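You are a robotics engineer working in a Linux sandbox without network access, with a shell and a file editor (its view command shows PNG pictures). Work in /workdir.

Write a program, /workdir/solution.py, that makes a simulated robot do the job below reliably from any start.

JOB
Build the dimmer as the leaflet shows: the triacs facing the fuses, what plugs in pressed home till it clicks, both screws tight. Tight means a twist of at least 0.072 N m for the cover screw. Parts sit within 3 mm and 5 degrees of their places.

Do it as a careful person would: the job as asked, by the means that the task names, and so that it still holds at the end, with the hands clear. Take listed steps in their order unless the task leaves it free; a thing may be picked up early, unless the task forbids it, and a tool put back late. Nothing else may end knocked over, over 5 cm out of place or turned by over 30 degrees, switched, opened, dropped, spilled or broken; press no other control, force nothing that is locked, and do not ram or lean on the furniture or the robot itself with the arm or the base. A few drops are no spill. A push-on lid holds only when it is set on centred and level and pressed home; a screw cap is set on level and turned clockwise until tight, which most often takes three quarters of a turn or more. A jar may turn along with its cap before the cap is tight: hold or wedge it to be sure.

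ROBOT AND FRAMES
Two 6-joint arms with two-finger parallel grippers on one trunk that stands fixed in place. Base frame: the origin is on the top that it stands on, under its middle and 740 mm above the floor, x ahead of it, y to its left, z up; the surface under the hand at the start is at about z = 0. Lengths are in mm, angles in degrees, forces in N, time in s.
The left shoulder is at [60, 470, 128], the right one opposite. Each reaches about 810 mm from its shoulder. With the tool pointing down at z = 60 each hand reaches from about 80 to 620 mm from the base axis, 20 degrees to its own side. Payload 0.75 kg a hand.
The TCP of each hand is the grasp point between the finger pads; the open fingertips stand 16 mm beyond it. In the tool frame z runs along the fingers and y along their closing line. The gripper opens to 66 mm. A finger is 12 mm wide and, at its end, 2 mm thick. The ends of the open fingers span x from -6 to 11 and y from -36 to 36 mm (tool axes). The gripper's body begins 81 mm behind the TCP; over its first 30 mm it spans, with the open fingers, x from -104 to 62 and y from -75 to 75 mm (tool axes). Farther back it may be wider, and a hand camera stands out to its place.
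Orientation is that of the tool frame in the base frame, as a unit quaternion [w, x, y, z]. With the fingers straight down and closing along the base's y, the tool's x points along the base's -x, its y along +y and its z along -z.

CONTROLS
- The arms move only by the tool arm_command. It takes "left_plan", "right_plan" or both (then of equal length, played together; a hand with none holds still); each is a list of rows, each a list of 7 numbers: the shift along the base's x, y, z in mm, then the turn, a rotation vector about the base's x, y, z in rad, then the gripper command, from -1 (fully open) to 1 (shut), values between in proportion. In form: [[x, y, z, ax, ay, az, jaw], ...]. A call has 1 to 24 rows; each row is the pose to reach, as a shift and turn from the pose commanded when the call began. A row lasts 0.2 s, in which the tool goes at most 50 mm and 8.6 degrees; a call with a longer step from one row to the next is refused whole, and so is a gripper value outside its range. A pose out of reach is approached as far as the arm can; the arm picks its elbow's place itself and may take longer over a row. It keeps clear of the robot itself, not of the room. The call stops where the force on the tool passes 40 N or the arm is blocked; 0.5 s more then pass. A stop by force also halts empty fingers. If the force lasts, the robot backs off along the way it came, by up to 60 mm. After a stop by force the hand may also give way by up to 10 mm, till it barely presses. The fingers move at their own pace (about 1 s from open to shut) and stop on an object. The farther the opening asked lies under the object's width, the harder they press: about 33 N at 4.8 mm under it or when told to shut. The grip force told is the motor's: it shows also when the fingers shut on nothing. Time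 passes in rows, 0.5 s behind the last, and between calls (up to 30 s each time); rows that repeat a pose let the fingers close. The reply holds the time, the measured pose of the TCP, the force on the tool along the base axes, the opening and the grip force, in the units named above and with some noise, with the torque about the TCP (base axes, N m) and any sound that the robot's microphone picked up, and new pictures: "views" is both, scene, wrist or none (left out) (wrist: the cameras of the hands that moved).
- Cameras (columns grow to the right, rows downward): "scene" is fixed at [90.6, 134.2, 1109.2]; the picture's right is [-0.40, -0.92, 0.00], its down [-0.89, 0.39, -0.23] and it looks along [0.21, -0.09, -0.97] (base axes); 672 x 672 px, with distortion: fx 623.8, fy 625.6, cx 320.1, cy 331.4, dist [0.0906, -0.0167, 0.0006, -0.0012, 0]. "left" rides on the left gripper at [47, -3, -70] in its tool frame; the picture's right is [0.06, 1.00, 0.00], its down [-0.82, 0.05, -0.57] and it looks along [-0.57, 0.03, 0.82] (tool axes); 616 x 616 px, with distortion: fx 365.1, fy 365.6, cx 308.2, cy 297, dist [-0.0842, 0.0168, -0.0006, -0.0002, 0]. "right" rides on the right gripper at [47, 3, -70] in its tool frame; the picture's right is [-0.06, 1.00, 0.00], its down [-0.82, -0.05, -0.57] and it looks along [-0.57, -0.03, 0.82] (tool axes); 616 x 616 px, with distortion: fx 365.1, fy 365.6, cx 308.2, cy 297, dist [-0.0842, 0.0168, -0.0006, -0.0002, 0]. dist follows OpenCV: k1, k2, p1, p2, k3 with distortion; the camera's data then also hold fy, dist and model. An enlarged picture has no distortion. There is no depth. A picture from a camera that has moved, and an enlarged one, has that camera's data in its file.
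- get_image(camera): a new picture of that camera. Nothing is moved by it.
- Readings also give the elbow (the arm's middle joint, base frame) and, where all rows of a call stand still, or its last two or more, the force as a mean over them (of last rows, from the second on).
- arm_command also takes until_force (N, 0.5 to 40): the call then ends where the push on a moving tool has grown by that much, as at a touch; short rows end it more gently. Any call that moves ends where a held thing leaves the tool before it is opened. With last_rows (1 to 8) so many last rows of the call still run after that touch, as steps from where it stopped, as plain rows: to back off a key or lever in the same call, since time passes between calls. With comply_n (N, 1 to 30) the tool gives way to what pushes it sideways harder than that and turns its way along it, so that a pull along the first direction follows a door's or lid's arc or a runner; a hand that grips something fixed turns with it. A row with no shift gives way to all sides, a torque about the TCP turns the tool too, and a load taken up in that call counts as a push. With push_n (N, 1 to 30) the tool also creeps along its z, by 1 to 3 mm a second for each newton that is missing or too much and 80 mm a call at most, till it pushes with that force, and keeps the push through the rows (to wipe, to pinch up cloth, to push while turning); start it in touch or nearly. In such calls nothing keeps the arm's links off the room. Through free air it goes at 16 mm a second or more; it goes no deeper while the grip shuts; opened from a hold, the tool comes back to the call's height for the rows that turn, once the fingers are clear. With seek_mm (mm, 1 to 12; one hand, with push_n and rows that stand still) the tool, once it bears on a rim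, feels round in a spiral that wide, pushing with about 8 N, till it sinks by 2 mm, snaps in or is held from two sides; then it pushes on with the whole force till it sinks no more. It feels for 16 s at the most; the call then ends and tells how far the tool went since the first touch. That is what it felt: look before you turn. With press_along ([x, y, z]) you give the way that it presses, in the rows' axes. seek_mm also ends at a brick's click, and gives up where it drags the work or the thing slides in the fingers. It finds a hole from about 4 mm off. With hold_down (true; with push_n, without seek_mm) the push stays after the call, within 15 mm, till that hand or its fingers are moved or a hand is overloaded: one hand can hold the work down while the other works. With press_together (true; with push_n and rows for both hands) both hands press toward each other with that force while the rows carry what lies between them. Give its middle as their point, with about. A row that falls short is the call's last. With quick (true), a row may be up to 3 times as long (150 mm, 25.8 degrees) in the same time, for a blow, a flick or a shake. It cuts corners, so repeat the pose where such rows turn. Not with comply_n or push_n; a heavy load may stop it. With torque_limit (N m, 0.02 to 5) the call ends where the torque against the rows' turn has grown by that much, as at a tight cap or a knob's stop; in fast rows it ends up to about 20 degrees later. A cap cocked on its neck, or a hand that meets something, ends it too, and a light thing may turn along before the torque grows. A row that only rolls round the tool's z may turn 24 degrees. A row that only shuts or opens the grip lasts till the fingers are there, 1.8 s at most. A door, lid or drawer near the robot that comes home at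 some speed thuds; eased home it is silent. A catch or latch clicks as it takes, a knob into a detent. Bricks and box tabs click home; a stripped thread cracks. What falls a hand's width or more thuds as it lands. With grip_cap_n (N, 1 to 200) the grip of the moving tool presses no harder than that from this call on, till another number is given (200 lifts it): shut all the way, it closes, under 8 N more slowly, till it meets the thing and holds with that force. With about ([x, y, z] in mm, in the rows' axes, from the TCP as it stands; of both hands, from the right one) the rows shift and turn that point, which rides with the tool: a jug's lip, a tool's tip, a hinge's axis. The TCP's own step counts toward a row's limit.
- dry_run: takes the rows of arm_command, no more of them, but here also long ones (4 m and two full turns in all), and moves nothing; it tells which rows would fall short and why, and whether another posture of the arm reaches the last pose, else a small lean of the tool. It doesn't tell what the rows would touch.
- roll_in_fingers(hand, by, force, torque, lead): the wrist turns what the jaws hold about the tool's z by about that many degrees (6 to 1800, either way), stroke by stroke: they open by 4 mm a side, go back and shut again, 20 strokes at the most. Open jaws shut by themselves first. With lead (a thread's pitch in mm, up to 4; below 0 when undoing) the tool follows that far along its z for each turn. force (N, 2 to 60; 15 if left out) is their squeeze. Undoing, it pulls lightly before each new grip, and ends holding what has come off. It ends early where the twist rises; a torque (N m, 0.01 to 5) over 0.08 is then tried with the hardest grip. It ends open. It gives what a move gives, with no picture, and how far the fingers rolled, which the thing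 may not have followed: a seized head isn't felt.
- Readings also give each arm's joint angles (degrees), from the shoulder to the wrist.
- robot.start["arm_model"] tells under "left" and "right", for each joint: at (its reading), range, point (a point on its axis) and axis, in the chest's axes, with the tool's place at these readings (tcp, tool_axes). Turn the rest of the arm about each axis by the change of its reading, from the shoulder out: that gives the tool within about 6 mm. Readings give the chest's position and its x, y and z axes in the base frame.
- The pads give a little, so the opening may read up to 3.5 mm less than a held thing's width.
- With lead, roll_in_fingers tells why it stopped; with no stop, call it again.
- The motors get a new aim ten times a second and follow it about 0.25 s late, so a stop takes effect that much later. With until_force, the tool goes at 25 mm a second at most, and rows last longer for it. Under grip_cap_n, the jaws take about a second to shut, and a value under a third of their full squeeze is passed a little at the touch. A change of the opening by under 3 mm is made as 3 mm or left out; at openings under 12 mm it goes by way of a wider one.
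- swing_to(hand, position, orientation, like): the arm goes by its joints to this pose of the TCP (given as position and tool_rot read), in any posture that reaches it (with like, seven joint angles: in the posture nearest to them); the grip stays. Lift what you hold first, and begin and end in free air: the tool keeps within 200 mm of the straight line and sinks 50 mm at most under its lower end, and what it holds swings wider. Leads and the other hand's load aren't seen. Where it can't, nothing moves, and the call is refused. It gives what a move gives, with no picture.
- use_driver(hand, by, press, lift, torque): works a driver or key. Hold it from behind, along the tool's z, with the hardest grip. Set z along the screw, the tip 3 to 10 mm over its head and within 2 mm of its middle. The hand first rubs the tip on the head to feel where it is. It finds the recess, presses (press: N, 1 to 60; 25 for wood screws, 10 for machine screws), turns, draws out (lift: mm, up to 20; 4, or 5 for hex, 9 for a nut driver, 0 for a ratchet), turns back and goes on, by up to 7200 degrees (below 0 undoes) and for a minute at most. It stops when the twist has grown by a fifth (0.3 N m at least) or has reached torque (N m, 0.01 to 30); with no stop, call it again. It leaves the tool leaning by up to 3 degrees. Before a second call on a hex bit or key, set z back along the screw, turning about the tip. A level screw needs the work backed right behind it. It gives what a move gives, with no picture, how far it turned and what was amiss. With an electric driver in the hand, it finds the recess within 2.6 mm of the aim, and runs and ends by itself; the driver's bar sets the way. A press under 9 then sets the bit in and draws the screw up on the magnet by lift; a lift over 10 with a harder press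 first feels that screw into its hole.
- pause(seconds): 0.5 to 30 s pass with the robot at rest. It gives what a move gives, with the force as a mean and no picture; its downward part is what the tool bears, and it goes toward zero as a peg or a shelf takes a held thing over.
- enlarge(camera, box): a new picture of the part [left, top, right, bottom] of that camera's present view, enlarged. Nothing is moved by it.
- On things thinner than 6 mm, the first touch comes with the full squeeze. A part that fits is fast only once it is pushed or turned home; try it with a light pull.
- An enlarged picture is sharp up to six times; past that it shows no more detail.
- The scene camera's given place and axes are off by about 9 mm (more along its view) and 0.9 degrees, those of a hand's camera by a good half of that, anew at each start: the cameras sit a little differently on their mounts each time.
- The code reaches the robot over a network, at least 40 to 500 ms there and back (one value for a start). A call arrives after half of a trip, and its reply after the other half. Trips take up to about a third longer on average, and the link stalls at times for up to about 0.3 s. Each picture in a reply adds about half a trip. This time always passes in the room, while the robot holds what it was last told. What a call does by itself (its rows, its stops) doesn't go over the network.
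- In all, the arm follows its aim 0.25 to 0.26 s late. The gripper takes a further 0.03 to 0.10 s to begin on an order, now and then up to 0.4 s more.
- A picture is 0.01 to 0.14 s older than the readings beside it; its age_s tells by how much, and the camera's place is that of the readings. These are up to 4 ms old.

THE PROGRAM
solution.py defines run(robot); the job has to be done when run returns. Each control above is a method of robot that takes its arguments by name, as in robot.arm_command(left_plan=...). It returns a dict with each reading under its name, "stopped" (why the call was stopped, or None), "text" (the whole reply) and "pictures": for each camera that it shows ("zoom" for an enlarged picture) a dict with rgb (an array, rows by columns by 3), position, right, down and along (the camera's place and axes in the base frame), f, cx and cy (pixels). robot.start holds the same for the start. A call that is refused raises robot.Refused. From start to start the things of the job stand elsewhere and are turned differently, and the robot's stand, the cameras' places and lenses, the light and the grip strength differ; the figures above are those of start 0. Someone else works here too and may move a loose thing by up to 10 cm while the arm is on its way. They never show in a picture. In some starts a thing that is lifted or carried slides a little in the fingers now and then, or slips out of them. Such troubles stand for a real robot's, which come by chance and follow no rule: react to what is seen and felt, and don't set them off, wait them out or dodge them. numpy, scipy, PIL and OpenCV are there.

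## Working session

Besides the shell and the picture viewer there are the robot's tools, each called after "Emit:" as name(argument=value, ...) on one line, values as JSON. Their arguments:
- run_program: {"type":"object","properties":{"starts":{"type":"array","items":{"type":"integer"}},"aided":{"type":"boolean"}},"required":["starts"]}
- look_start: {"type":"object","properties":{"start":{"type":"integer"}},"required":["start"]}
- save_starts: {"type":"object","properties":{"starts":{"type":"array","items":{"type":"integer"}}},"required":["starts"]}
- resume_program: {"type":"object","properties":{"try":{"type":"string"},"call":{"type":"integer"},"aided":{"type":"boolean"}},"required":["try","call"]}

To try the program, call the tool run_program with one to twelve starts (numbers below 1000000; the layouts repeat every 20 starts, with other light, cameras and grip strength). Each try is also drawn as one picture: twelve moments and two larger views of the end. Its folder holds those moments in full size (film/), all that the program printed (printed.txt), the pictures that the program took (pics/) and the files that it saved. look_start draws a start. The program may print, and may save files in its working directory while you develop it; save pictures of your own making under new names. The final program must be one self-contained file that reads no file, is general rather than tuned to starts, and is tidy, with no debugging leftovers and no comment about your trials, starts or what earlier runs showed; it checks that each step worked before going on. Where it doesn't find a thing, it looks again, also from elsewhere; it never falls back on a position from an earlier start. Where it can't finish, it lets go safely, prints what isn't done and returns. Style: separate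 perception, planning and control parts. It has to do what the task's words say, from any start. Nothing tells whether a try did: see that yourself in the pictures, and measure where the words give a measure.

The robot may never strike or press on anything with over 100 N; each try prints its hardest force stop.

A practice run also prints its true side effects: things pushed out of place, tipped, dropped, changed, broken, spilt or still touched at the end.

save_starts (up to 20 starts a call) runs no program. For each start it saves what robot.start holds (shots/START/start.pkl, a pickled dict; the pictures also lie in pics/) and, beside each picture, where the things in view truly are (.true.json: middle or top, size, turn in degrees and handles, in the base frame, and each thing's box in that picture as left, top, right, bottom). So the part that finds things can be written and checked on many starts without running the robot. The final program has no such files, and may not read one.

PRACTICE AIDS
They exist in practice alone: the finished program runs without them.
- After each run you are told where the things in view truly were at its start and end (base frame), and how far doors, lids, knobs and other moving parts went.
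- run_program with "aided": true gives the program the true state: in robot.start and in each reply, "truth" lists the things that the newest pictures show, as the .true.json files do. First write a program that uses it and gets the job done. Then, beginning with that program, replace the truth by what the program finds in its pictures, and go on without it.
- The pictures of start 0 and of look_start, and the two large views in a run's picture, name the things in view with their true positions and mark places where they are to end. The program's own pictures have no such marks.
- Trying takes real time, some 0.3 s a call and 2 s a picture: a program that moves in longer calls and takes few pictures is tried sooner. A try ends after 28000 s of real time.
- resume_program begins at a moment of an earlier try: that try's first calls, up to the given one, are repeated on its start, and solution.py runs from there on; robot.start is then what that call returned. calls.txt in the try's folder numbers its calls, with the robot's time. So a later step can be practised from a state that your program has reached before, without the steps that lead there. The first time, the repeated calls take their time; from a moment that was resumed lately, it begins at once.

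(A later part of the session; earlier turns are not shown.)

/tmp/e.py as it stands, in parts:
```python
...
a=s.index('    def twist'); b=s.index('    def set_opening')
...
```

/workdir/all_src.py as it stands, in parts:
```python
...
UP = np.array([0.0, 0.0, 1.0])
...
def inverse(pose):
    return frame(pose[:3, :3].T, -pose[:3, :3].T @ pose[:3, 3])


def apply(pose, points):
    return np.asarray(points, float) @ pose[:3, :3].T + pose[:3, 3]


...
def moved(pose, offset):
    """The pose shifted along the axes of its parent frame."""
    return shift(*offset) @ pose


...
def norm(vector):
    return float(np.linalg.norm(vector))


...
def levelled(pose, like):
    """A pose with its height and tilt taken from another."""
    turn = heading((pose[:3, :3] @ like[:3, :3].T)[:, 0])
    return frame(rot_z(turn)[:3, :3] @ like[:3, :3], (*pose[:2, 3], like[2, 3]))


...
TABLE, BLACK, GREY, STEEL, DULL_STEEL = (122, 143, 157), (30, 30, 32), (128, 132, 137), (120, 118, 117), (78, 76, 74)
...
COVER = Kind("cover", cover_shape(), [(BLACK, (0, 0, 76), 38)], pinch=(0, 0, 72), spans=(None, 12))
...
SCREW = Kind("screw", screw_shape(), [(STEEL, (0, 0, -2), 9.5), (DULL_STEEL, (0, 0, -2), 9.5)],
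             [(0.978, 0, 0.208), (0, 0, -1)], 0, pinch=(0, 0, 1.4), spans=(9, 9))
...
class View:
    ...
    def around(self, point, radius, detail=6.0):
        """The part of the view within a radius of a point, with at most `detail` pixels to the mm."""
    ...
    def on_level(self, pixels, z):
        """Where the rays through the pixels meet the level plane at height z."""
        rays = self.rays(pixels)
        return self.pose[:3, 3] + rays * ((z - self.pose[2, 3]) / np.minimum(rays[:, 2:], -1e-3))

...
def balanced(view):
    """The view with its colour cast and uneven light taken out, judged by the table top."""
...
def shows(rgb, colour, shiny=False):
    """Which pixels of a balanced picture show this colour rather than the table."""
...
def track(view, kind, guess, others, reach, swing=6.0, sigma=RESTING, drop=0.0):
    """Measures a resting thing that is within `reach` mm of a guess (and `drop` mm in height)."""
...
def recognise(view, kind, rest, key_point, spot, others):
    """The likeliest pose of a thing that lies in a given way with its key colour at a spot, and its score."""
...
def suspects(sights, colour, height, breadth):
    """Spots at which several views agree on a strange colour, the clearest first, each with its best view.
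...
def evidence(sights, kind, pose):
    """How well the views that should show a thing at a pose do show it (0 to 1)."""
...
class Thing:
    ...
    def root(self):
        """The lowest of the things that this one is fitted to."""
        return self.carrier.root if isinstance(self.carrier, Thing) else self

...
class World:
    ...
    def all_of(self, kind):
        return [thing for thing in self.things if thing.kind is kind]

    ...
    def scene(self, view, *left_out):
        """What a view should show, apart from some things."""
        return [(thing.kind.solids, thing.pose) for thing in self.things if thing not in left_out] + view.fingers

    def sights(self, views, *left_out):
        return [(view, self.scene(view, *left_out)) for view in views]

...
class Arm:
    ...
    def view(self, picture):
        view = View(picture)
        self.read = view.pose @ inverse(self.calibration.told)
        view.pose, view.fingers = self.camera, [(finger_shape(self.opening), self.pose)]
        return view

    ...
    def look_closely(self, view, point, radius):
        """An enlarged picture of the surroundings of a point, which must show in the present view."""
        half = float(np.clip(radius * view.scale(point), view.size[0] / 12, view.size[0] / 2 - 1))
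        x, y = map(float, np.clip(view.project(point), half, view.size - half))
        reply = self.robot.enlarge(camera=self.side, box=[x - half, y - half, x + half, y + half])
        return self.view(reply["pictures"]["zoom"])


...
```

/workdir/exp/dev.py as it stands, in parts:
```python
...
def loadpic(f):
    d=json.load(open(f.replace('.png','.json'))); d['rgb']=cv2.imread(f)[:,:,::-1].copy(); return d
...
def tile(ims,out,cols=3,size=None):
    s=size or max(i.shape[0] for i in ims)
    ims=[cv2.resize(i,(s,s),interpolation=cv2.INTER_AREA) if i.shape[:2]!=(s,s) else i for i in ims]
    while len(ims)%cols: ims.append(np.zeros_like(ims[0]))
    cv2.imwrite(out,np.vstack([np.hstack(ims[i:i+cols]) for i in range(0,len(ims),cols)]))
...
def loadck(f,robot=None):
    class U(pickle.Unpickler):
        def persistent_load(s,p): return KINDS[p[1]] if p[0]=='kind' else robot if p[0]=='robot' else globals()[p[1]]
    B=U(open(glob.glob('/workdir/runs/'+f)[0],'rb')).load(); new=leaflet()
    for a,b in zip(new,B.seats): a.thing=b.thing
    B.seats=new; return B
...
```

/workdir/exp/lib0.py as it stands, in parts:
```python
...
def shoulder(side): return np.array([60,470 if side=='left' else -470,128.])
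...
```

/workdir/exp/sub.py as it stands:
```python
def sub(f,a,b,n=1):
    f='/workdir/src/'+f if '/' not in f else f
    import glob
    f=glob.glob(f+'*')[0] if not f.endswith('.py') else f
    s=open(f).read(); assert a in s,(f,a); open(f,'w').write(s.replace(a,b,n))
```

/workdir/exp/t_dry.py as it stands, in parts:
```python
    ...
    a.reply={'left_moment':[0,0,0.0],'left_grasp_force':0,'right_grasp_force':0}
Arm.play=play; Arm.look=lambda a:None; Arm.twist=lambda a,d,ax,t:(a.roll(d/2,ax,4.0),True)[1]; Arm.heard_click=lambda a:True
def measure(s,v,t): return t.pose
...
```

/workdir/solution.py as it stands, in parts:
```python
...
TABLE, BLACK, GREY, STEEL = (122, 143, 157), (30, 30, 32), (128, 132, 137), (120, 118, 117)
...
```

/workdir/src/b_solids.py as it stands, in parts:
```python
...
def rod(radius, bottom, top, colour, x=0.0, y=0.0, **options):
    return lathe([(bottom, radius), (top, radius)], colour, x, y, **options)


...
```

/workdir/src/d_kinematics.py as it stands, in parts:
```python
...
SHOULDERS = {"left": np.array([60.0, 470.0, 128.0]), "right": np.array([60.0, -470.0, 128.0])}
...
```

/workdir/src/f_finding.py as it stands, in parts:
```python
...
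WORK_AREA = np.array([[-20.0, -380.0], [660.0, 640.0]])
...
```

View /tmp/a.png

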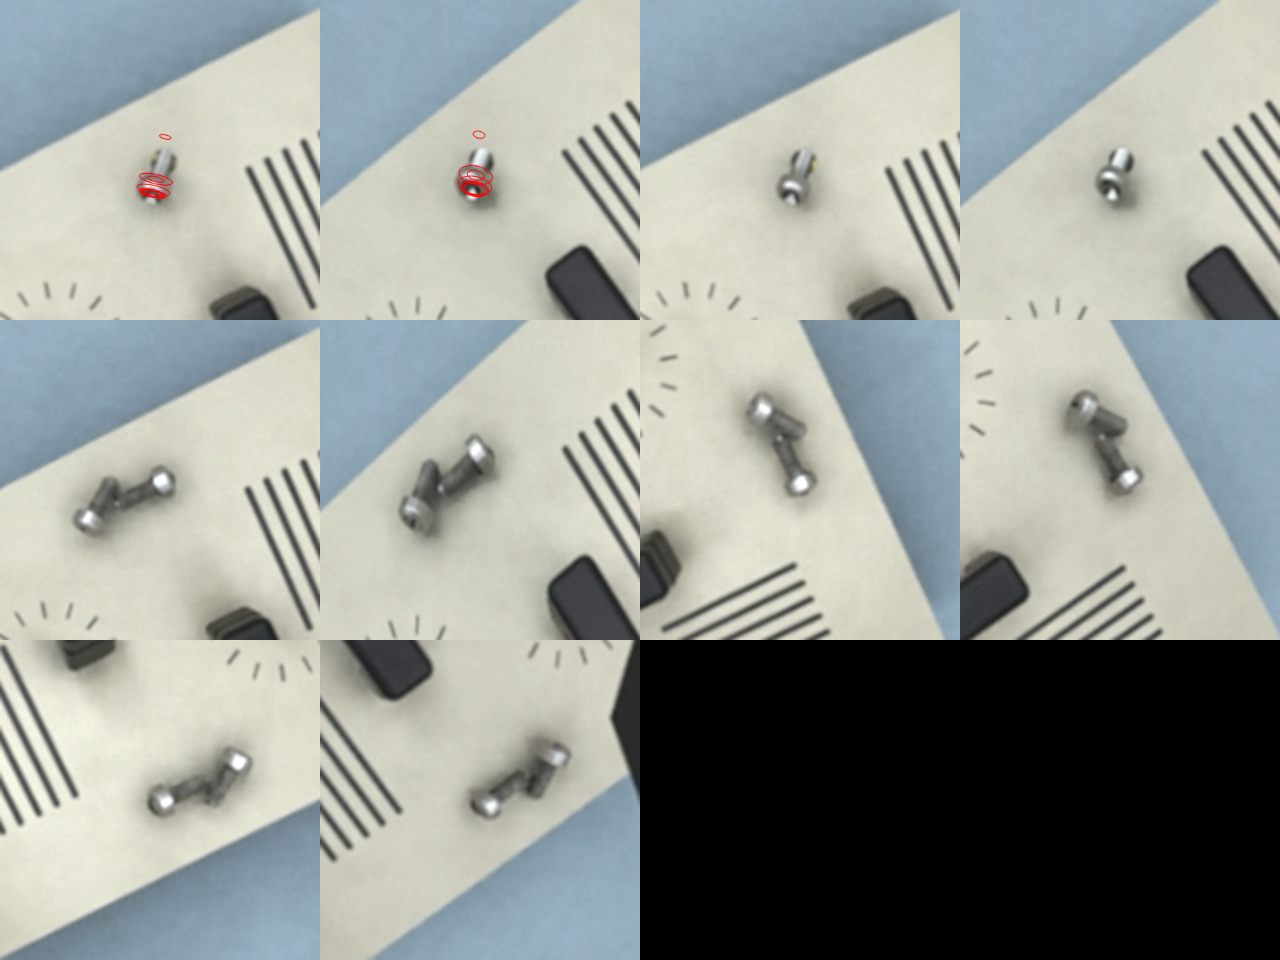

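```bash
cd /workdir; cat > /tmp/t.py <<'E'
from dev import *
B=loadck('050_start104/ck_511.pkl'); W=B.world; a=B.left; ims=[]
for ids in ((641,643),(650,652),(692,694),(702,704)):
    W.things=[t for t in W.things if t.kind is not SCREW]; vs=[]
    for i in ids: a.opening=66; vs.append(balanced(a.view(loadpic(f'/workdir/runs/050_start104/pics/{i}_left.png'))))
    cov=W.all_of(COVER)[0]; cov.root.pose=levelled(track(vs[1],COVER,cov.pose,W.scene(vs[1],cov),8).pose,cov.pose)@inverse(cov.pose)@cov.root.pose
    S=W.sights(vs); print(ids)
    for n,(spot,level,(v,o)) in enumerate(suspects(S,DULL_STEEL,4.1,9.5)):
        if norm(spot[:2]-apply(cov.pose,(-80,0,52))[:2])<25:
            r=[recognise(v,SCREW,moved(rest,level*UP),(0,0,-2),spot,o) for rest in SCREW.rests]; print('  ',n,spot,level,[(round(s,2),round(evidence(S,SCREW,p),2)) for s,p in r])
    for v in vs:
        small=v.around(v.on_level(v.size/2,0.)[0],1e4,24/9.5); m=np.uint8(shows(small.rgb,DULL_STEEL))
        m=cv2.morphologyEx(m,cv2.MORPH_OPEN,np.ones((3,3),np.uint8)); m=cv2.morphologyEx(m,cv2.MORPH_CLOSE,cv2.getStructuringElement(cv2.MORPH_ELLIPSE,(9,9)))
        im=small.rgb[:,:,::-1].copy(); im[m>0]=(0,0,255); ims.append(im)
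tile(ims[:6],'/tmp/a.png',3,500)
E
./py /tmp/t.py | grep -v "knob"
```

```text
(641, 643)
   0 [367.47 286.31  64.1 ] 59.9957601159733 [(np.float64(0.38), np.float64(0.54)), (np.float64(0.37), np.float64(0.53))]
   9 [370.88 288.72   4.1 ] 0.0 [(0.0, np.float64(0.0)), (0.0, np.float64(0.0))]
   11 [370.35 308.05   4.1 ] 0.0 [(0.0, np.float64(0.0)), (0.0, np.float64(0.0))]
(650, 652)
   0 [367.  286.1  64.1] 59.99592119574339 [(np.float64(0.47), np.float64(0.56)), (np.float64(0.26), np.float64(0.49))]
   4 [370.89 288.02   4.1 ] 0.0 [(0.0, np.float64(0.0)), (0.0, np.float64(0.0))]
   7 [370.82 307.9    4.1 ] 0.0 [(0.0, np.float64(0.0)), (0.0, np.float64(0.0))]
(692, 694)
(702, 704)
```

View /tmp/a.png

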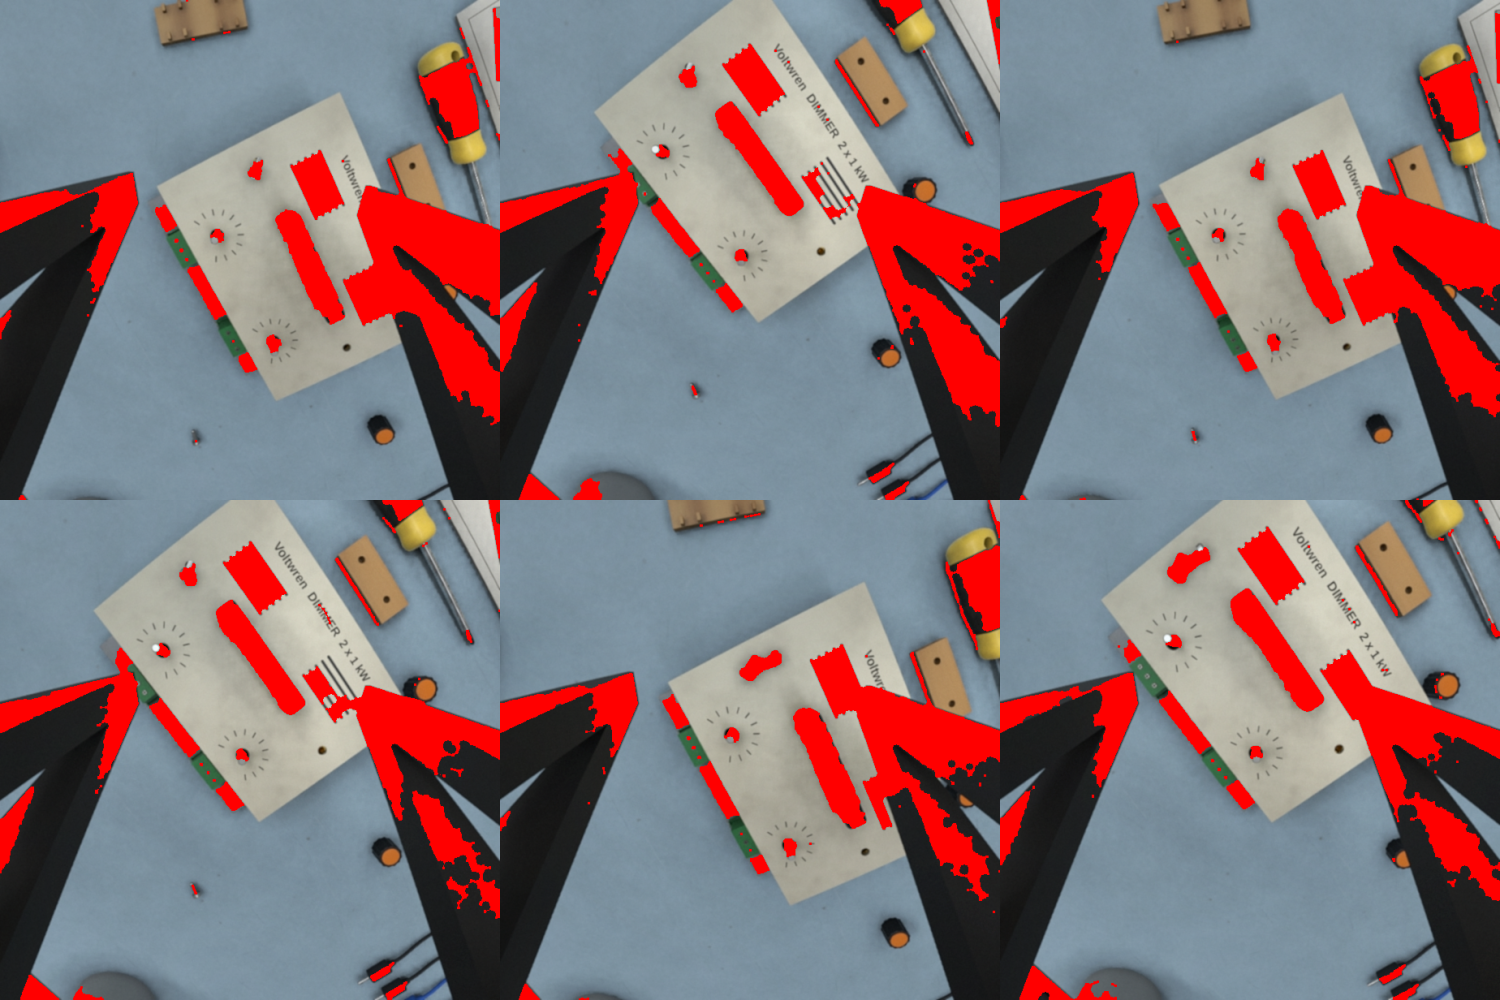

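```bash
cd /workdir; cat > /tmp/p.py <<'E'
from sub import sub
sub('f_','''            if ((spot[:2] > WORK_AREA[0]) & (spot[:2] < WORK_AREA[1])).all():
''','''            if (((spot[:2] > WORK_AREA[0]) & (spot[:2] < WORK_AREA[1])).all()
                    and all(norm(spot[:2] - middle) > radius for middle, radius in FEET)):
''')
sub('d_','''LOWEST =''','''FEET = [(np.zeros(2), 58), *((shoulder[:2], 100) for shoulder in SHOULDERS.values())]
LOWEST =''')
sub('j_','''        solids = [rod(58, 0, 30, BLACK), rod(26, 0, 1000, BLACK)]
        for x, y, _ in SHOULDERS.values():
            solids += [rod(100, 0, 25, BLACK, x, y), rod(62, 0, 200, BLACK, x, y)]
''','''        solids = [rod(26, 0, 1000, BLACK), *(rod(radius, 0, 26, BLACK, *middle) for middle, radius in FEET),
                  *(rod(62, 0, 200, BLACK, x, y) for x, y, _ in SHOULDERS.values())]
''')
sub('l_','''        self.world.tried.append(tool)
''','''        if thing.kind is SCREW:
            view = arm.look_closely(view, planned[:3, 3], 26)
        self.world.tried.append(tool)
''')
E
./py /tmp/p.py; sed -i 's/Arm.look=lambda a:None;/Arm.look=lambda a:None; Arm.look_closely=lambda *a:None;/' exp/t_dry.py
(./py exp/t_dry.py 1 050_start10{1,2,3,4,5} > /tmp/d1.txt 2>&1 &); ./py exp/t_dry.py 1 050_start1{06,07,08,09,10} > /tmp/d2.txt 2>&1; sleep 20; cat /tmp/d1.txt /tmp/d2.txt | cut -c1-260; ./res - 0 ""
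```

```text
   15 fit the screw TROUBLE there is no way to take the screw [432.98  89.94   4.54]
   18 tighten the screw TROUBLE no way to take the screwdriver [553.78 229.94  11.25]
   19 tighten the screw TROUBLE no way to take the screwdriver [553.78 229.94  11.25]
050_start101 1 moves 32 rows 4325 155 48s
050_start102 1 moves 26 rows 4211 0 18s
   15 fit the screw TROUBLE there is no way to take the screw [ 560.4  -176.16    4.54]
050_start103 1 moves 27 rows 4172 165 30s
050_start104 1 moves 29 rows 4241 446 36s
050_start105 1 moves 33 rows 4870 148 62s
   18 tighten the screw TROUBLE no way to take the screwdriver [550.32 135.07  11.25]
   19 tighten the screw TROUBLE no way to take the screwdriver [550.32 135.07  11.25]
050_start106 1 moves 29 rows 4098 158 32s
   18 tighten the screw TROUBLE no way to take the screwdriver [501.58 165.72  11.25]
   19 tighten the screw TROUBLE no way to take the screwdriver [501.58 165.72  11.25]
050_start107 1 moves 26 rows 3873 0 30s
050_start108 1 moves 28 rows 4615 0 32s
050_start109 1 moves 30 rows 4580 0 38s
   15 fit the screw TROUBLE there is no way to take the screw [395.52 336.32   4.54]
   18 tighten the screw TROUBLE no way to take the screwdriver [562.62 146.98  11.25]
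   19 tighten the screw TROUBLE no way to take the screwdriver [562.62 146.98  11.25]
050_start110 1 moves 28 rows 3916 141 49s
```

```bash
cd /workdir; grep -E "gone" runs/050_*/log.txt runs/043*/log.txt | cut -c1-120; ./lg 050_start103 | grep -B3 -A6 "TROUBLE 5" | cut -c1-150; cat runs/050_*/log.txt | awk '$2=="measure"' | python3 -c "
import sys,re,numpy as np
for l in sys.stdin:
    v=np.array(re.findall(r'\[([^\]]*)\]',l)[-1].split(),float)
    if np.linalg.norm(v)>6: print(l.strip()[:120])"
```

```text
[126|305] STEP 5 fit the choke
[126|305] MOVE left choke [229.87 224.04 6.52] cost 0 lean 0 0 True
[129|313] measure choke 0.0 0 0.0 [0. 0. 0.] [-3.33 12.5 0.]
[129|313] TROUBLE 5 fit the choke the choke is not where it was
[136|325] carrier board 0.75 673 [0.03 -0.35 0.76 0.07 -0.08 -0.08]
[136|325] MOVE left choke [204.88 284.02 6.51] cost 0 lean 0 0 True
[139|333] measure choke 1.0 60 0.71 [0.01 -0.01 0.] [-0.55 0.13 0.02]
[141|338] at grasp [-0.58 0.24 -0.4 -0.3 0.06 -0.1] [1.8 -0.2 3.1]
[142|340] gripped 24.6 25.4 32.3
[146|350] held choke 0.56 42 [-0.11 -0.23 0.25 0.12 0.17 0.] 24.6
[142|354]   measure fuse 0.68 81 0.77 [0.11 0.   0.06] [-6.64 -1.77 -0.79]
[156|374]   measure fuse 0.61 78 0.74 [-0.12  0.1   1.49] [-5.85  1.53 -0.97]
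[129|313]   measure choke 0.0 0 0.0 [0. 0. 0.] [-3.33 12.5   0.  ]
[637|1482]   measure screw 0.29 6 0.81 [-0. -0.  0.] [ 8.02 11.81  0.01]
[397|1022]   measure terminal block 0.77 130 0.95 [-0.04 -0.    1.52] [ 9.42  6.08 -0.9 ]
[417|1076]   measure terminal block 0.94 163 0.92 [ 0.05  0.02 -1.26] [-8.73 -6.46  0.34]
```

Emit:
run_program(starts=[111,112,113,114,115,116,117,118,119,122])

```text
start 111: the program ran to its end; ended at 733 s after 325 calls; force stops 0; side effects: none; picture: runs/052_start111/film.png
truly, at the start (base frame, mm): dimmer board middle [456.0, -66.0, 31.0], turned -86.0 degrees; ring choke middle [334.0, 398.0, 7.0], turned 122.0 degrees; ring choke middle [53.0, 346.0, 7.0], turned -24.0 degrees; dimmer cover middle [445.0, 397.0, 41.0], turned -90.0 degrees; cartridge fuse middle [244.0, 484.0, 11.0], turned -99.0 degrees; triac module middle [148.0, 14.0, 9.0], turned 94.0 degrees; yellow capacitor middle [265.0, 13.0, 6.0], turned -45.0 degrees; terminal block middle [220.0, -17.0, 7.0], turned -108.0 degrees; black knob middle [254.0, -95.0, 9.0], turned -49.0 degrees; cover screw middle [311.0, -25.0, 3.0], turned -175.0 degrees; cartridge fuse middle [288.0, 478.0, 11.0], turned -99.0 degrees; triac module middle [236.0, 334.0, 9.0], turned 65.0 degrees; yellow capacitor middle [115.0, 148.0, 6.0], turned 135.0 degrees; terminal block middle [174.0, 130.0, 7.0], turned -173.0 degrees; black knob middle [37.0, -106.0, 9.0], turned 138.0 degrees; cover screw middle [437.0, 56.0, 3.0], turned -144.0 degrees
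truly, at the end (base frame, mm): dimmer board middle [320.0, 166.0, 47.0], turned -90.0 degrees; ring choke middle [333.0, 214.0, 24.0], turned -6.0 degrees; ring choke middle [53.0, 346.0, 7.0], turned -24.0 degrees; dimmer cover middle [445.0, 397.0, 41.0], turned -90.0 degrees; cartridge fuse middle [299.0, 119.0, 27.0], turned 90.0 degrees; triac module middle [148.0, 14.0, 9.0], turned 94.0 degrees; yellow capacitor middle [265.0, 13.0, 6.0], turned -45.0 degrees; terminal block middle [220.0, -17.0, 7.0], turned -108.0 degrees; black knob middle [254.0, -95.0, 9.0], turned -49.0 degrees; cover screw middle [310.0, -25.0, 3.0], turned -174.0 degrees; cartridge fuse middle [298.0, 213.0, 27.0], turned -89.0 degrees; triac module middle [236.0, 334.0, 9.0], turned 65.0 degrees; yellow capacitor middle [115.0, 148.0, 6.0], turned 135.0 degrees; terminal block middle [174.0, 130.0, 7.0], turned -173.0 degrees; black knob middle [37.0, -106.0, 9.0], turned 138.0 degrees; cover screw middle [437.0, 56.0, 3.0], turned -144.0 degrees
Could not 1 fit the board yet: stopped in row 6 (left hand): the held thing left the tool; the commanded pose is now the measured one.
Could not 5 fit the choke yet: there is no way to take the choke.
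Could not 5 fit the choke yet: there is no way to take the choke.
Could not 5 fit the choke yet: the choke is not where it was.
Could not 5 fit the choke yet: the choke is not where it was.
Could not 5 fit the choke yet: the choke is not to be found.
Could not 5 fit the choke yet: the choke is not where it was.
Could not 5 fit the choke yet: the choke is not where it was.
Could not 5 fit the choke yet: there is no way to take the choke.
Not done: 5 fit the choke, 6 fit the capacitor, 7 fit the capacitor, 8 fit the relay, 9 fit the triac, 10 fit the triac, 11 fit the terminal block, 12 fit the terminal block, 13 fit the cover, 14 fit the screw, 15 fit the screw, 16 run the screw down, 17 run the screw down, 18 tighten the screw, 19 tighten the screw, 20 put the screwdriver back, 21 fit the knob, 22 fit the knob.

start 112: the program ran to its end; ended at 600 s after 288 calls; force stops 0; side effects: none; picture: runs/052_start112/film.png
truly, at the start (base frame, mm): dimmer board middle [436.0, 6.0, 31.0], turned -11.0 degrees; ring choke middle [372.0, 398.0, 7.0], turned -148.0 degrees; ring choke middle [192.0, 232.0, 7.0], turned 120.0 degrees; dimmer cover middle [491.0, 453.0, 41.0], turned -88.0 degrees; cartridge fuse middle [173.0, 454.0, 11.0], turned -79.0 degrees; triac module middle [136.0, 194.0, 9.0], turned -61.0 degrees; yellow capacitor middle [136.0, 72.0, 6.0], turned -8.0 degrees; terminal block middle [84.0, 94.0, 7.0], turned -27.0 degrees; black knob middle [179.0, -129.0, 9.0], turned 118.0 degrees; cover screw middle [286.0, 382.0, 3.0], turned -169.0 degrees; cartridge fuse middle [216.0, 463.0, 11.0], turned -79.0 degrees; triac module middle [196.0, 298.0, 9.0], turned -179.0 degrees; yellow capacitor middle [228.0, 98.0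, 6.0], turned 151.0 degrees; terminal block middle [243.0, 47.0, 7.0], turned -79.0 degrees; black knob middle [305.0, 56.0, 9.0], turned 168.0 degrees; cover screw middle [487.0, 128.0, 3.0], turned 33.0 degrees
truly, at the end (base frame, mm): dimmer board middle [370.0, 216.0, 47.0], turned -90.0 degrees; ring choke middle [372.0, 398.0, 7.0], turned -148.0 degrees; ring choke middle [192.0, 232.0, 7.0], turned 120.0 degrees; dimmer cover middle [491.0, 453.0, 41.0], turned -88.0 degrees; cartridge fuse middle [173.0, 454.0, 11.0], turned -79.0 degrees; triac module middle [136.0, 194.0, 9.0], turned -61.0 degrees; yellow capacitor middle [136.0, 72.0, 6.0], turned -8.0 degrees; terminal block middle [84.0, 94.0, 7.0], turned -27.0 degrees; black knob middle [179.0, -129.0, 9.0], turned 118.0 degrees; cover screw middle [286.0, 382.0, 3.0], turned -169.0 degrees; cartridge fuse middle [348.0, 263.0, 27.0], turned 89.0 degrees; triac module middle [196.0, 298.0, 9.0], turned -179.0 degrees; yellow capacitor middle [228.0, 98.0, 6.0], turned 151.0 degrees; terminal block middle [243.0, 47.0, 7.0], turned -79.0 degrees; black knob middle [305.0, 56.0, 9.0], turned 168.0 degrees; cover screw middle [487.0, 128.0, 3.0], turned 33.0 degrees
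Could not 3 fit the fuse yet: there is no way to take the fuse.
Could not 3 fit the fuse yet: there is no way to take the fuse.
Could not 3 fit the fuse yet: the fuse is not to be found.
Could not 3 fit the fuse yet: there is no way to take the fuse.
Could not 3 fit the fuse yet: there is no way to take the fuse.
Could not 3 fit the fuse yet: the fuse is not to be found.
Could not 3 fit the fuse yet: there is no way to take the fuse.
Could not 3 fit the fuse yet: there is no way to take the fuse.
Not done: 3 fit the fuse, 4 fit the choke, 5 fit the choke, 6 fit the capacitor, 7 fit the capacitor, 8 fit the relay, 9 fit the triac, 10 fit the triac, 11 fit the terminal block, 12 fit the terminal block, 13 fit the cover, 14 fit the screw, 15 fit the screw, 16 run the screw down, 17 run the screw down, 18 tighten the screw, 19 tighten the screw, 20 put the screwdriver back, 21 fit the knob, 22 fit the knob.

start 113: the program ran to its end; ended at 430 s after 222 calls; force stops 0; side effects: none; picture: runs/052_start113/film.png
truly, at the start (base frame, mm): dimmer board middle [490.0, -3.0, 31.0], turned -98.0 degrees; ring choke middle [232.0, 60.0, 7.0], turned -173.0 degrees; ring choke middle [260.0, 407.0, 7.0], turned -12.0 degrees; dimmer cover middle [495.0, 459.0, 41.0], turned -90.0 degrees; cartridge fuse middle [270.0, 502.0, 11.0], turned -125.0 degrees; triac module middle [332.0, 557.0, 9.0], turned 89.0 degrees; yellow capacitor middle [88.0, -29.0, 6.0], turned -129.0 degrees; terminal block middle [270.0, -37.0, 7.0], turned -86.0 degrees; black knob middle [323.0, 24.0, 9.0], turned 138.0 degrees; cover screw middle [237.0, 111.0, 3.0], turned 158.0 degrees; cartridge fuse middle [306.0, 477.0, 11.0], turned -125.0 degrees; triac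 module middle [388.0, 427.0, 9.0], turned 180.0 degrees; yellow capacitor middle [474.0, 130.0, 6.0], turned 172.0 degrees; terminal block middle [299.0, -88.0, 7.0], turned 173.0 degrees; black knob middle [78.0, 122.0, 9.0], turned 105.0 degrees; cover screw middle [235.0, 368.0, 3.0], turned 133.0 degrees
truly, at the end (base frame, mm): dimmer board middle [490.0, -3.0, 31.0], turned -98.0 degrees; ring choke middle [232.0, 60.0, 7.0], turned -173.0 degrees; ring choke middle [260.0, 407.0, 7.0], turned -12.0 degrees; dimmer cover middle [495.0, 459.0, 41.0], turned -90.0 degrees; cartridge fuse middle [270.0, 502.0, 11.0], turned -125.0 degrees; triac module middle [332.0, 557.0, 9.0], turned 89.0 degrees; yellow capacitor middle [88.0, -29.0, 6.0], turned -129.0 degrees; terminal block middle [270.0, -37.0, 7.0], turned -86.0 degrees; black knob middle [323.0, 24.0, 9.0], turned 138.0 degrees; cover screw middle [237.0, 111.0, 3.0], turned 158.0 degrees; cartridge fuse middle [306.0, 477.0, 11.0], turned -125.0 degrees; triac module middle [388.0, 427.0, 9.0], turned 180.0 degrees; yellow capacitor middle [474.0, 130.0, 6.0], turned 172.0 degrees; terminal block middle [299.0, -88.0, 7.0], turned 173.0 degrees; black knob middle [78.0, 122.0, 9.0], turned 105.0 degrees; cover screw middle [235.0, 368.0, 3.0], turned 133.0 degrees
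Could not 1 fit the board yet: there is no way to take the board.
Could not 1 fit the board yet: there is no way to take the board.
Could not 1 fit the board yet: the board is not to be found.
Could not 1 fit the board yet: there is no way to take the board.
Could not 1 fit the board yet: there is no way to take the board.
Could not 1 fit the board yet: the board is not to be found.
Could not 1 fit the board yet: there is no way to take the board.
Could not 1 fit the board yet: there is no way to take the board.
Not done: 1 fit the board, 2 fit the fuse, 3 fit the fuse, 4 fit the choke, 5 fit the choke, 6 fit the capacitor, 7 fit the capacitor, 8 fit the relay, 9 fit the triac, 10 fit the triac, 11 fit the terminal block, 12 fit the terminal block, 13 fit the cover, 14 fit the screw, 15 fit the screw, 16 run the screw down, 17 run the screw down, 18 tighten the screw, 19 tighten the screw, 20 put the screwdriver back, 21 fit the knob, 22 fit the knob.

start 114: the program ran to its end; ended at 2028 s after 932 calls; force stops 0; side effects: none; picture: runs/052_start114/film.png
truly, at the start (base frame, mm): dimmer board middle [468.0, -47.0, 31.0], turned -88.0 degrees; ring choke middle [219.0, 509.0, 7.0], turned -179.0 degrees; ring choke middle [98.0, 291.0, 7.0], turned -13.0 degrees; dimmer cover middle [449.0, 515.0, 41.0], turned 99.0 degrees; cartridge fuse middle [238.0, 423.0, 11.0], turned -68.0 degrees; triac module middle [482.0, 365.0, 9.0], turned -15.0 degrees; yellow capacitor middle [234.0, -118.0, 6.0], turned -1.0 degrees; terminal block middle [94.0, -4.0, 7.0], turned -118.0 degrees; black knob middle [251.0, 5.0, 9.0], turned -174.0 degrees; cover screw middle [424.0, 368.0, 3.0], turned 82.0 degrees; cartridge fuse middle [279.0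, 440.0, 11.0], turned -68.0 degrees; triac module middle [155.0, 213.0, 9.0], turned 44.0 degrees; yellow capacitor middle [183.0, 13.0, 6.0], turned -149.0 degrees; terminal block middle [207.0, 288.0, 7.0], turned -128.0 degrees; black knob middle [104.0, 102.0, 9.0], turned -118.0 degrees; cover screw middle [484.0, 91.0, 3.0], turned 31.0 degrees
truly, at the end (base frame, mm): dimmer board middle [370.0, 215.0, 47.0], turned -90.0 degrees; dimmer cover middle [370.0, 214.0, 48.0], turned -90.0 degrees; terminal block middle [283.0, 262.0, 19.0], turned -90.0 degrees; black knob middle [320.0, 262.0, 73.0], turned 113.0 degrees; cover screw middle [370.0, 135.0, 57.0], turned 104.0 degrees; terminal block middle [283.0, 168.0, 19.0], turned -90.0 degrees; black knob middle [320.0, 168.0, 73.0], turned 58.0 degrees; cover screw middle [370.0, 295.0, 57.0], turned -101.0 degrees; triac test rig middle [375.0, -500.0, 30.0], turned -90.0 degrees; fuse rest middle [259.0, 431.0, 5.0], turned -67.0 degrees; green plug middle [280.0, -343.0, 6.0], turned -90.0 degrees; green lead middle [378.0, -324.0, 3.0]; green plug middle [280.0, -305.0, 6.0], turned -90.0 degrees; blue plug middle [280.0, -266.0, 6.0], turned -90.0 degrees; red thumb nut middle [403.0, 730.0, 51.0], turned -90.0 degrees; blue lead middle [378.0, -247.0, 3.0]
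The dimmer is built.

start 115: the program ran to its end; ended at 2003 s after 871 calls; force stops 0; side effects: none; picture: runs/052_start115/film.png
truly, at the start (base frame, mm): dimmer board middle [454.0, -123.0, 31.0], turned -2.0 degrees; ring choke middle [118.0, 150.0, 7.0], turned 155.0 degrees; ring choke middle [228.0, 326.0, 7.0], turned -53.0 degrees; dimmer cover middle [422.0, 416.0, 41.0], turned -178.0 degrees; cartridge fuse middle [227.0, 446.0, 11.0], turned -85.0 degrees; triac module middle [259.0, 382.0, 9.0], turned -130.0 degrees; yellow capacitor middle [286.0, -26.0, 6.0], turned -111.0 degrees; terminal block middle [152.0, 34.0, 7.0], turned 3.0 degrees; black knob middle [72.0, 97.0, 9.0], turned -25.0 degrees; cover screw middle [269.0, 296.0, 3.0], turned 114.0 degrees; cartridge fuse middle [271.0, 449.0, 11.0], turned -85.0 degrees; triac module middle [174.0, 312.0, 9.0], turned 13.0 degrees; yellow capacitor middle [151.0, 97.0, 6.0], turned 173.0 degrees; terminal block middle [401.0, -2.0, 7.0], turned 41.0 degrees; black knob middle [161.0, -122.0, 9.0], turned -16.0 degrees; cover screw middle [215.0, -8.0, 3.0], turned 116.0 degrees
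truly, at the end (base frame, mm): dimmer cover middle [319.0, 165.0, 48.0], turned -90.0 degrees; terminal block middle [232.0, 212.0, 19.0], turned -90.0 degrees; black knob middle [270.0, 118.0, 73.0], turned 67.0 degrees; cover screw middle [319.0, 246.0, 57.0], turned 139.0 degrees; terminal block middle [233.0, 118.0, 19.0], turned -90.0 degrees; black knob middle [269.0, 212.0, 73.0], turned -97.0 degrees; cover screw middle [320.0, 86.0, 57.0], turned -162.0 degrees; triac test rig middle [325.0, -550.0, 30.0], turned -90.0 degrees; fuse rest middle [248.0, 447.0, 5.0], turned -85.0 degrees; green lead middle [328.0, -374.0, 3.0]; green plug middle [230.0, -393.0, 6.0], turned -90.0 degrees; green plug middle [230.0, -355.0, 6.0], turned -90.0 degrees; blue lead middle [328.0, -297.0, 3.0]; blue plug middle [230.0, -316.0, 6.0], turned -90.0 degrees; blue plug middle [230.0, -278.0, 6.0], turned -90.0 degrees; scrap tray middle [185.0, 645.0, 11.0], turned -90.0 degrees
Could not 10 fit the triac yet: the triac is not where it was.
The dimmer is built.

start 116: the program ran to its end; ended at 1077 s after 520 calls; force stops 0; side effects: none; picture: runs/052_start116/film.png
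truly, at the start (base frame, mm): dimmer board middle [443.0, -63.0, 31.0], turned -97.0 degrees; ring choke middle [67.0, 304.0, 7.0], turned 74.0 degrees; ring choke middle [422.0, 320.0, 7.0], turned -89.0 degrees; dimmer cover middle [426.0, 455.0, 41.0], turned 5.0 degrees; cartridge fuse middle [190.0, 446.0, 11.0], turned -74.0 degrees; triac module middle [238.0, 30.0, 9.0], turned 157.0 degrees; yellow capacitor middle [158.0, 217.0, 6.0], turned 174.0 degrees; terminal block middle [169.0, 102.0, 7.0], turned 116.0 degrees; black knob middle [247.0, -76.0, 9.0], turned 33.0 degrees; cover screw middle [224.0, 340.0, 3.0], turned 166.0 degrees; cartridge fuse middle [232.0, 458.0, 11.0], turned -74.0 degrees; triac module middle [180.0, 385.0, 9.0], turned 86.0 degrees; yellow capacitor middle [167.0, 320.0, 6.0], turned 127.0 degrees; terminal block middle [165.0, -118.0, 7.0], turned 32.0 degrees; black knob middle [325.0, -8.0, 9.0], turned -171.0 degrees; cover screw middle [375.0, 319.0, 3.0], turned -50.0 degrees
truly, at the end (base frame, mm): dimmer board middle [321.0, 165.0, 47.0], turned -90.0 degrees; ring choke middle [67.0, 304.0, 7.0], turned 74.0 degrees; ring choke middle [422.0, 320.0, 7.0], turned -89.0 degrees; dimmer cover middle [426.0, 455.0, 41.0], turned 5.0 degrees; cartridge fuse middle [191.0, 445.0, 11.0], turned -74.0 degrees; triac module middle [238.0, 30.0, 9.0], turned 157.0 degrees; yellow capacitor middle [158.0, 217.0, 6.0], turned 174.0 degrees; terminal block middle [169.0, 102.0, 7.0], turned 116.0 degrees; black knob middle [247.0, -76.0, 9.0], turned 33.0 degrees; cover screw middle [224.0, 340.0, 3.0], turned 166.0 degrees; cartridge fuse middle [299.0, 212.0, 27.0], turned -90.0 degrees; triac module middle [180.0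, 385.0, 9.0], turned 86.0 degrees; yellow capacitor middle [167.0, 320.0, 6.0], turned 127.0 degrees; terminal block middle [165.0, -118.0, 7.0], turned 32.0 degrees; black knob middle [325.0, -8.0, 9.0], turned -171.0 degrees; cover screw middle [375.0, 319.0, 3.0], turned -50.0 degrees
Could not 3 fit the fuse yet: the fuse is not to be found.
Could not 3 fit the fuse yet: the fuse is not to be found.
Could not 3 fit the fuse yet: the fuse is not to be found.
Could not 3 fit the fuse yet: there is no way to take the fuse.
Could not 3 fit the fuse yet: there is no way to take the fuse.
Could not 3 fit the fuse yet: the fuse is not to be found.
Could not 3 fit the fuse yet: the fuse is not to be found.
Could not 3 fit the fuse yet: there is no way to take the fuse.
Not done: 3 fit the fuse, 4 fit the choke, 5 fit the choke, 6 fit the capacitor, 7 fit the capacitor, 8 fit the relay, 9 fit the triac, 10 fit the triac, 11 fit the terminal block, 12 fit the terminal block, 13 fit the cover, 14 fit the screw, 15 fit the screw, 16 run the screw down, 17 run the screw down, 18 tighten the screw, 19 tighten the screw, 20 put the screwdriver back, 21 fit the knob, 22 fit the knob.

start 117: the program ran to its end; ended at 2024 s after 911 calls; force stops 0; side effects: none; picture: runs/052_start117/film.png
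truly, at the start (base frame, mm): dimmer board middle [421.0, -96.0, 31.0], turned -93.0 degrees; ring choke middle [337.0, 312.0, 7.0], turned 159.0 degrees; ring choke middle [292.0, 375.0, 7.0], turned 69.0 degrees; dimmer cover middle [445.0, 397.0, 41.0], turned -90.0 degrees; cartridge fuse middle [179.0, 451.0, 11.0], turned -67.0 degrees; triac module middle [168.0, 295.0, 9.0], turned 158.0 degrees; yellow capacitor middle [128.0, -72.0, 6.0], turned 93.0 degrees; terminal block middle [130.0, 44.0, 7.0], turned 16.0 degrees; black knob middle [176.0, 212.0, 9.0], turned -54.0 degrees; cover screw middle [190.0, 48.0, 3.0], turned -67.0 degrees; cartridge fuse middle [220.0, 468.0, 11.0], turned -67.0 degrees; triac module middle [256.0, 298.0, 9.0], turned 122.0 degrees; yellow capacitor middle [174.0, 142.0, 6.0], turned -157.0 degrees; terminal block middle [289.0, -74.0, 7.0], turned -82.0 degrees; black knob middle [437.0, 80.0, 9.0], turned 4.0 degrees; cover screw middle [333.0, -80.0, 3.0], turned 33.0 degrees
truly, at the end (base frame, mm): dimmer board middle [321.0, 165.0, 47.0], turned -90.0 degrees; dimmer cover middle [320.0, 165.0, 48.0], turned -90.0 degrees; terminal block middle [233.0, 118.0, 19.0], turned -90.0 degrees; black knob middle [271.0, 212.0, 73.0], turned -153.0 degrees; cover screw middle [320.0, 245.0, 57.0], turned 165.0 degrees; terminal block middle [233.0, 212.0, 19.0], turned -90.0 degrees; black knob middle [271.0, 118.0, 73.0], turned -141.0 degrees; cover screw middle [320.0, 85.0, 57.0], turned -149.0 degrees; triac test rig middle [325.0, -550.0, 30.0], turned -90.0 degrees; fuse rest middle [234.0, 458.0, 5.0], turned -66.0 degrees; green lead middle [328.0, -374.0, 3.0]; green plug middle [230.0, -393.0, 6.0],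 turned -90.0 degrees; green plug middle [230.0, -355.0, 6.0], turned -90.0 degrees; blue lead middle [328.0, -297.0, 3.0]; blue plug middle [230.0, -316.0, 6.0], turned -90.0 degrees; blue plug middle [230.0, -278.0, 6.0], turned -90.0 degrees
The dimmer is built.

start 118: the program ran to its end; ended at 443 s after 219 calls; force stops 0; side effects: none; picture: runs/052_start118/film.png
truly, at the start (base frame, mm): dimmer board middle [503.0, -1.0, 31.0], turned -88.0 degrees; ring choke middle [228.0, 280.0, 7.0], turned 126.0 degrees; ring choke middle [273.0, 369.0, 7.0], turned 144.0 degrees; dimmer cover middle [469.0, 455.0, 41.0], turned -71.0 degrees; cartridge fuse middle [263.0, 468.0, 11.0], turned -87.0 degrees; triac module middle [191.0, 214.0, 9.0], turned -58.0 degrees; yellow capacitor middle [205.0, 8.0, 6.0], turned 150.0 degrees; terminal block middle [277.0, -108.0, 7.0], turned 109.0 degrees; black knob middle [132.0, 202.0, 9.0], turned -8.0 degrees; cover screw middle [368.0, 53.0, 3.0], turned 139.0 degrees; cartridge fuse middle [307.0, 470.0, 11.0], turned -87.0 degrees; triac module middle [122.0, 277.0, 9.0], turned -80.0 degrees; yellow capacitor middle [344.0, -12.0, 6.0], turned 113.0 degrees; terminal block middle [121.0, -9.0, 7.0], turned -30.0 degrees; black knob middle [252.0, 69.0, 9.0], turned 139.0 degrees; cover screw middle [293.0, 70.0, 3.0], turned 154.0 degrees
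truly, at the end (base frame, mm): dimmer board middle [503.0, -1.0, 31.0], turned -88.0 degrees; ring choke middle [228.0, 280.0, 7.0], turned 126.0 degrees; ring choke middle [273.0, 369.0, 7.0], turned 144.0 degrees; dimmer cover middle [469.0, 455.0, 41.0], turned -71.0 degrees; triac module middle [191.0, 214.0, 9.0], turned -58.0 degrees; yellow capacitor middle [205.0, 8.0, 6.0], turned 150.0 degrees; terminal block middle [277.0, -108.0, 7.0], turned 109.0 degrees; black knob middle [132.0, 202.0, 9.0], turned -8.0 degrees; cover screw middle [368.0, 53.0, 3.0], turned 139.0 degrees; triac module middle [122.0, 277.0, 9.0], turned -80.0 degrees; yellow capacitor middle [344.0, -12.0, 6.0], turned 113.0 degrees; terminal block middle [121.0, -9.0, 7.0], turned -30.0 degrees; black knob middle [252.0, 69.0, 9.0], turned 139.0 degrees; cover screw middle [293.0, 70.0, 3.0], turned 154.0 degrees; orange relay middle [196.0, 545.0, 10.0], turned -178.0 degrees; triac test rig middle [375.0, -500.0, 30.0], turned -90.0 degrees
Could not 1 fit the board yet: there is no way to take the board.
Could not 1 fit the board yet: there is no way to take the board.
Could not 1 fit the board yet: the board is not to be found.
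Could not 1 fit the board yet: there is no way to take the board.
Could not 1 fit the board yet: there is no way to take the board.
Could not 1 fit the board yet: the board is not to be found.
Could not 1 fit the board yet: there is no way to take the board.
Could not 1 fit the board yet: there is no way to take the board.
Not done: 1 fit the board, 2 fit the fuse, 3 fit the fuse, 4 fit the choke, 5 fit the choke, 6 fit the capacitor, 7 fit the capacitor, 8 fit the relay, 9 fit the triac, 10 fit the triac, 11 fit the terminal block, 12 fit the terminal block, 13 fit the cover, 14 fit the screw, 15 fit the screw, 16 run the screw down, 17 run the screw down, 18 tighten the screw, 19 tighten the screw, 20 put the screwdriver back, 21 fit the knob, 22 fit the knob.

start 119: the program ran to its end; ended at 1916 s after 854 calls; force stops 0; side effects: none; picture: runs/052_start119/film.png
truly, at the start (base frame, mm): dimmer board middle [438.0, -37.0, 31.0], turned -178.0 degrees; ring choke middle [312.0, 415.0, 7.0], turned -162.0 degrees; ring choke middle [218.0, 319.0, 7.0], turned -12.0 degrees; dimmer cover middle [445.0, 397.0, 41.0], turned -90.0 degrees; cartridge fuse middle [283.0, 472.0, 11.0], turned -64.0 degrees; triac module middle [89.0, 336.0, 9.0], turned -62.0 degrees; yellow capacitor middle [169.0, 125.0, 6.0], turned 131.0 degrees; terminal block middle [158.0, 297.0, 7.0], turned 71.0 degrees; black knob middle [120.0, -84.0, 9.0], turned 3.0 degrees; cover screw middle [220.0, -25.0, 3.0], turned -155.0 degrees; cartridge fuse middle [323.0, 492.0, 11.0], turned -64.0 degrees; triac module middle [334.0, 344.0, 9.0], turned 179.0 degrees; yellow capacitor middle [300.0, -126.0, 6.0], turned -79.0 degrees; terminal block middle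 [138.0, 241.0, 7.0], turned -12.0 degrees; black knob middle [230.0, 21.0, 9.0], turned 41.0 degrees; cover screw middle [296.0, -16.0, 3.0], turned 98.0 degrees
truly, at the end (base frame, mm): dimmer board middle [320.0, 166.0, 47.0], turned -89.0 degrees; dimmer cover middle [319.0, 165.0, 48.0], turned -90.0 degrees; terminal block middle [233.0, 118.0, 19.0], turned -90.0 degrees; black knob middle [270.0, 118.0, 73.0], turned -150.0 degrees; cover screw middle [319.0, 246.0, 57.0], turned -177.0 degrees; terminal block middle [232.0, 212.0, 19.0], turned -89.0 degrees; black knob middle [269.0, 212.0, 73.0], turned -70.0 degrees; cover screw middle [320.0, 86.0, 57.0], turned 152.0 degrees; triac test rig middle [325.0, -550.0, 30.0], turned -90.0 degrees; fuse rest middle [303.0, 482.0, 5.0], turned -64.0 degrees; green lead middle [328.0, -374.0, 3.0]; green plug middle [230.0, -393.0, 6.0], turned -90.0 degrees; green plug middle [230.0, -355.0, 6.0], turned -90.0 degrees; blue plug middle [230.0, -316.0, 6.0], turned -90.0 degrees; blue lead middle [328.0, -297.0, 3.0]; blue plug middle [230.0, -278.0, 6.0], turned -90.0 degrees
Could not 8 fit the relay yet: the relay is not where it was.
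The dimmer is built.

start 122: the program ran to its end; ended at 2675 s after 1337 calls; force stops 0; side effects: none; picture: runs/052_start122/film.png
truly, at the start (base frame, mm): dimmer board middle [476.0, -68.0, 31.0], turned -104.0 degrees; ring choke middle [373.0, 377.0, 7.0], turned -168.0 degrees; ring choke middle [389.0, 462.0, 7.0], turned 20.0 degrees; dimmer cover middle [495.0, 397.0, 41.0], turned -90.0 degrees; cartridge fuse middle [190.0, 463.0, 11.0], turned -125.0 degrees; triac module middle [157.0, 138.0, 9.0], turned 73.0 degrees; yellow capacitor middle [176.0, 43.0, 6.0], turned -86.0 degrees; terminal block middle [226.0, 154.0, 7.0], turned -49.0 degrees; black knob middle [338.0, -20.0, 9.0], turned 170.0 degrees; cover screw middle [301.0, -10.0, 3.0], turned 30.0 degrees; cartridge fuse middle [226.0, 438.0, 11.0], turned -125.0 degrees; triac module middle [240.0, 26.0, 9.0], turned -113.0 degrees; yellow capacitor middle [196.0, 221.0, 6.0], turned 4.0 degrees; terminal block middle [224.0, 94.0, 7.0], turned 31.0 degrees; black knob middle [151.0, -96.0, 9.0], turned 164.0 degrees; cover screw middle [369.0, 303.0, 3.0], turned -147.0 degrees
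truly, at the end (base frame, mm): dimmer cover middle [370.0, 165.0, 48.0], turned -90.0 degrees; terminal block middle [283.0, 118.0, 19.0], turned -90.0 degrees; black knob middle [320.0, 213.0, 73.0], turned -103.0 degrees; cover screw middle [370.0, 85.0, 57.0], turned 178.0 degrees; terminal block middle [283.0, 212.0, 19.0], turned -90.0 degrees; black knob middle [320.0, 119.0, 73.0], turned -109.0 degrees; cover screw middle [370.0, 245.0, 57.0], turned 140.0 degrees; triac test rig middle [375.0, -550.0, 30.0], turned -90.0 degrees; green plug middle [280.0, -393.0, 6.0], turned -90.0 degrees; fuse rest middle [239.0, 443.0, 5.0], turned -124.0 degrees; green lead middle [378.0, -374.0, 3.0]; green plug middle [280.0, -355.0, 6.0], turned -90.0 degrees; blue plug middle [280.0, -316.0, 6.0], turned -90.0 degrees; blue lead middle [378.0, -297.0, 3.0]; blue plug middle [280.0, -278.0, 6.0], turned -90.0 degrees; scrap tray middle [235.0, 645.0, 11.0], turned -90.0 degrees
Could not 3 fit the fuse yet: the fingers missed the fuse.
Could not 3 fit the fuse yet: the fingers missed the fuse.
Could not 6 fit the capacitor yet: the capacitor is not where it was.
Could not 6 fit the capacitor yet: the capacitor is not where it was.
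Could not 6 fit the capacitor yet: the capacitor does not click.
Could not 6 fit the capacitor yet: the capacitor does not click.
Could not 15 fit the screw yet: the arm fell short.
Could not 19 tighten the screw yet: the screwdriver is askew in the fingers.
Could not 19 tighten the screw yet: the screwdriver is askew in the fingers.
The dimmer is built.
```

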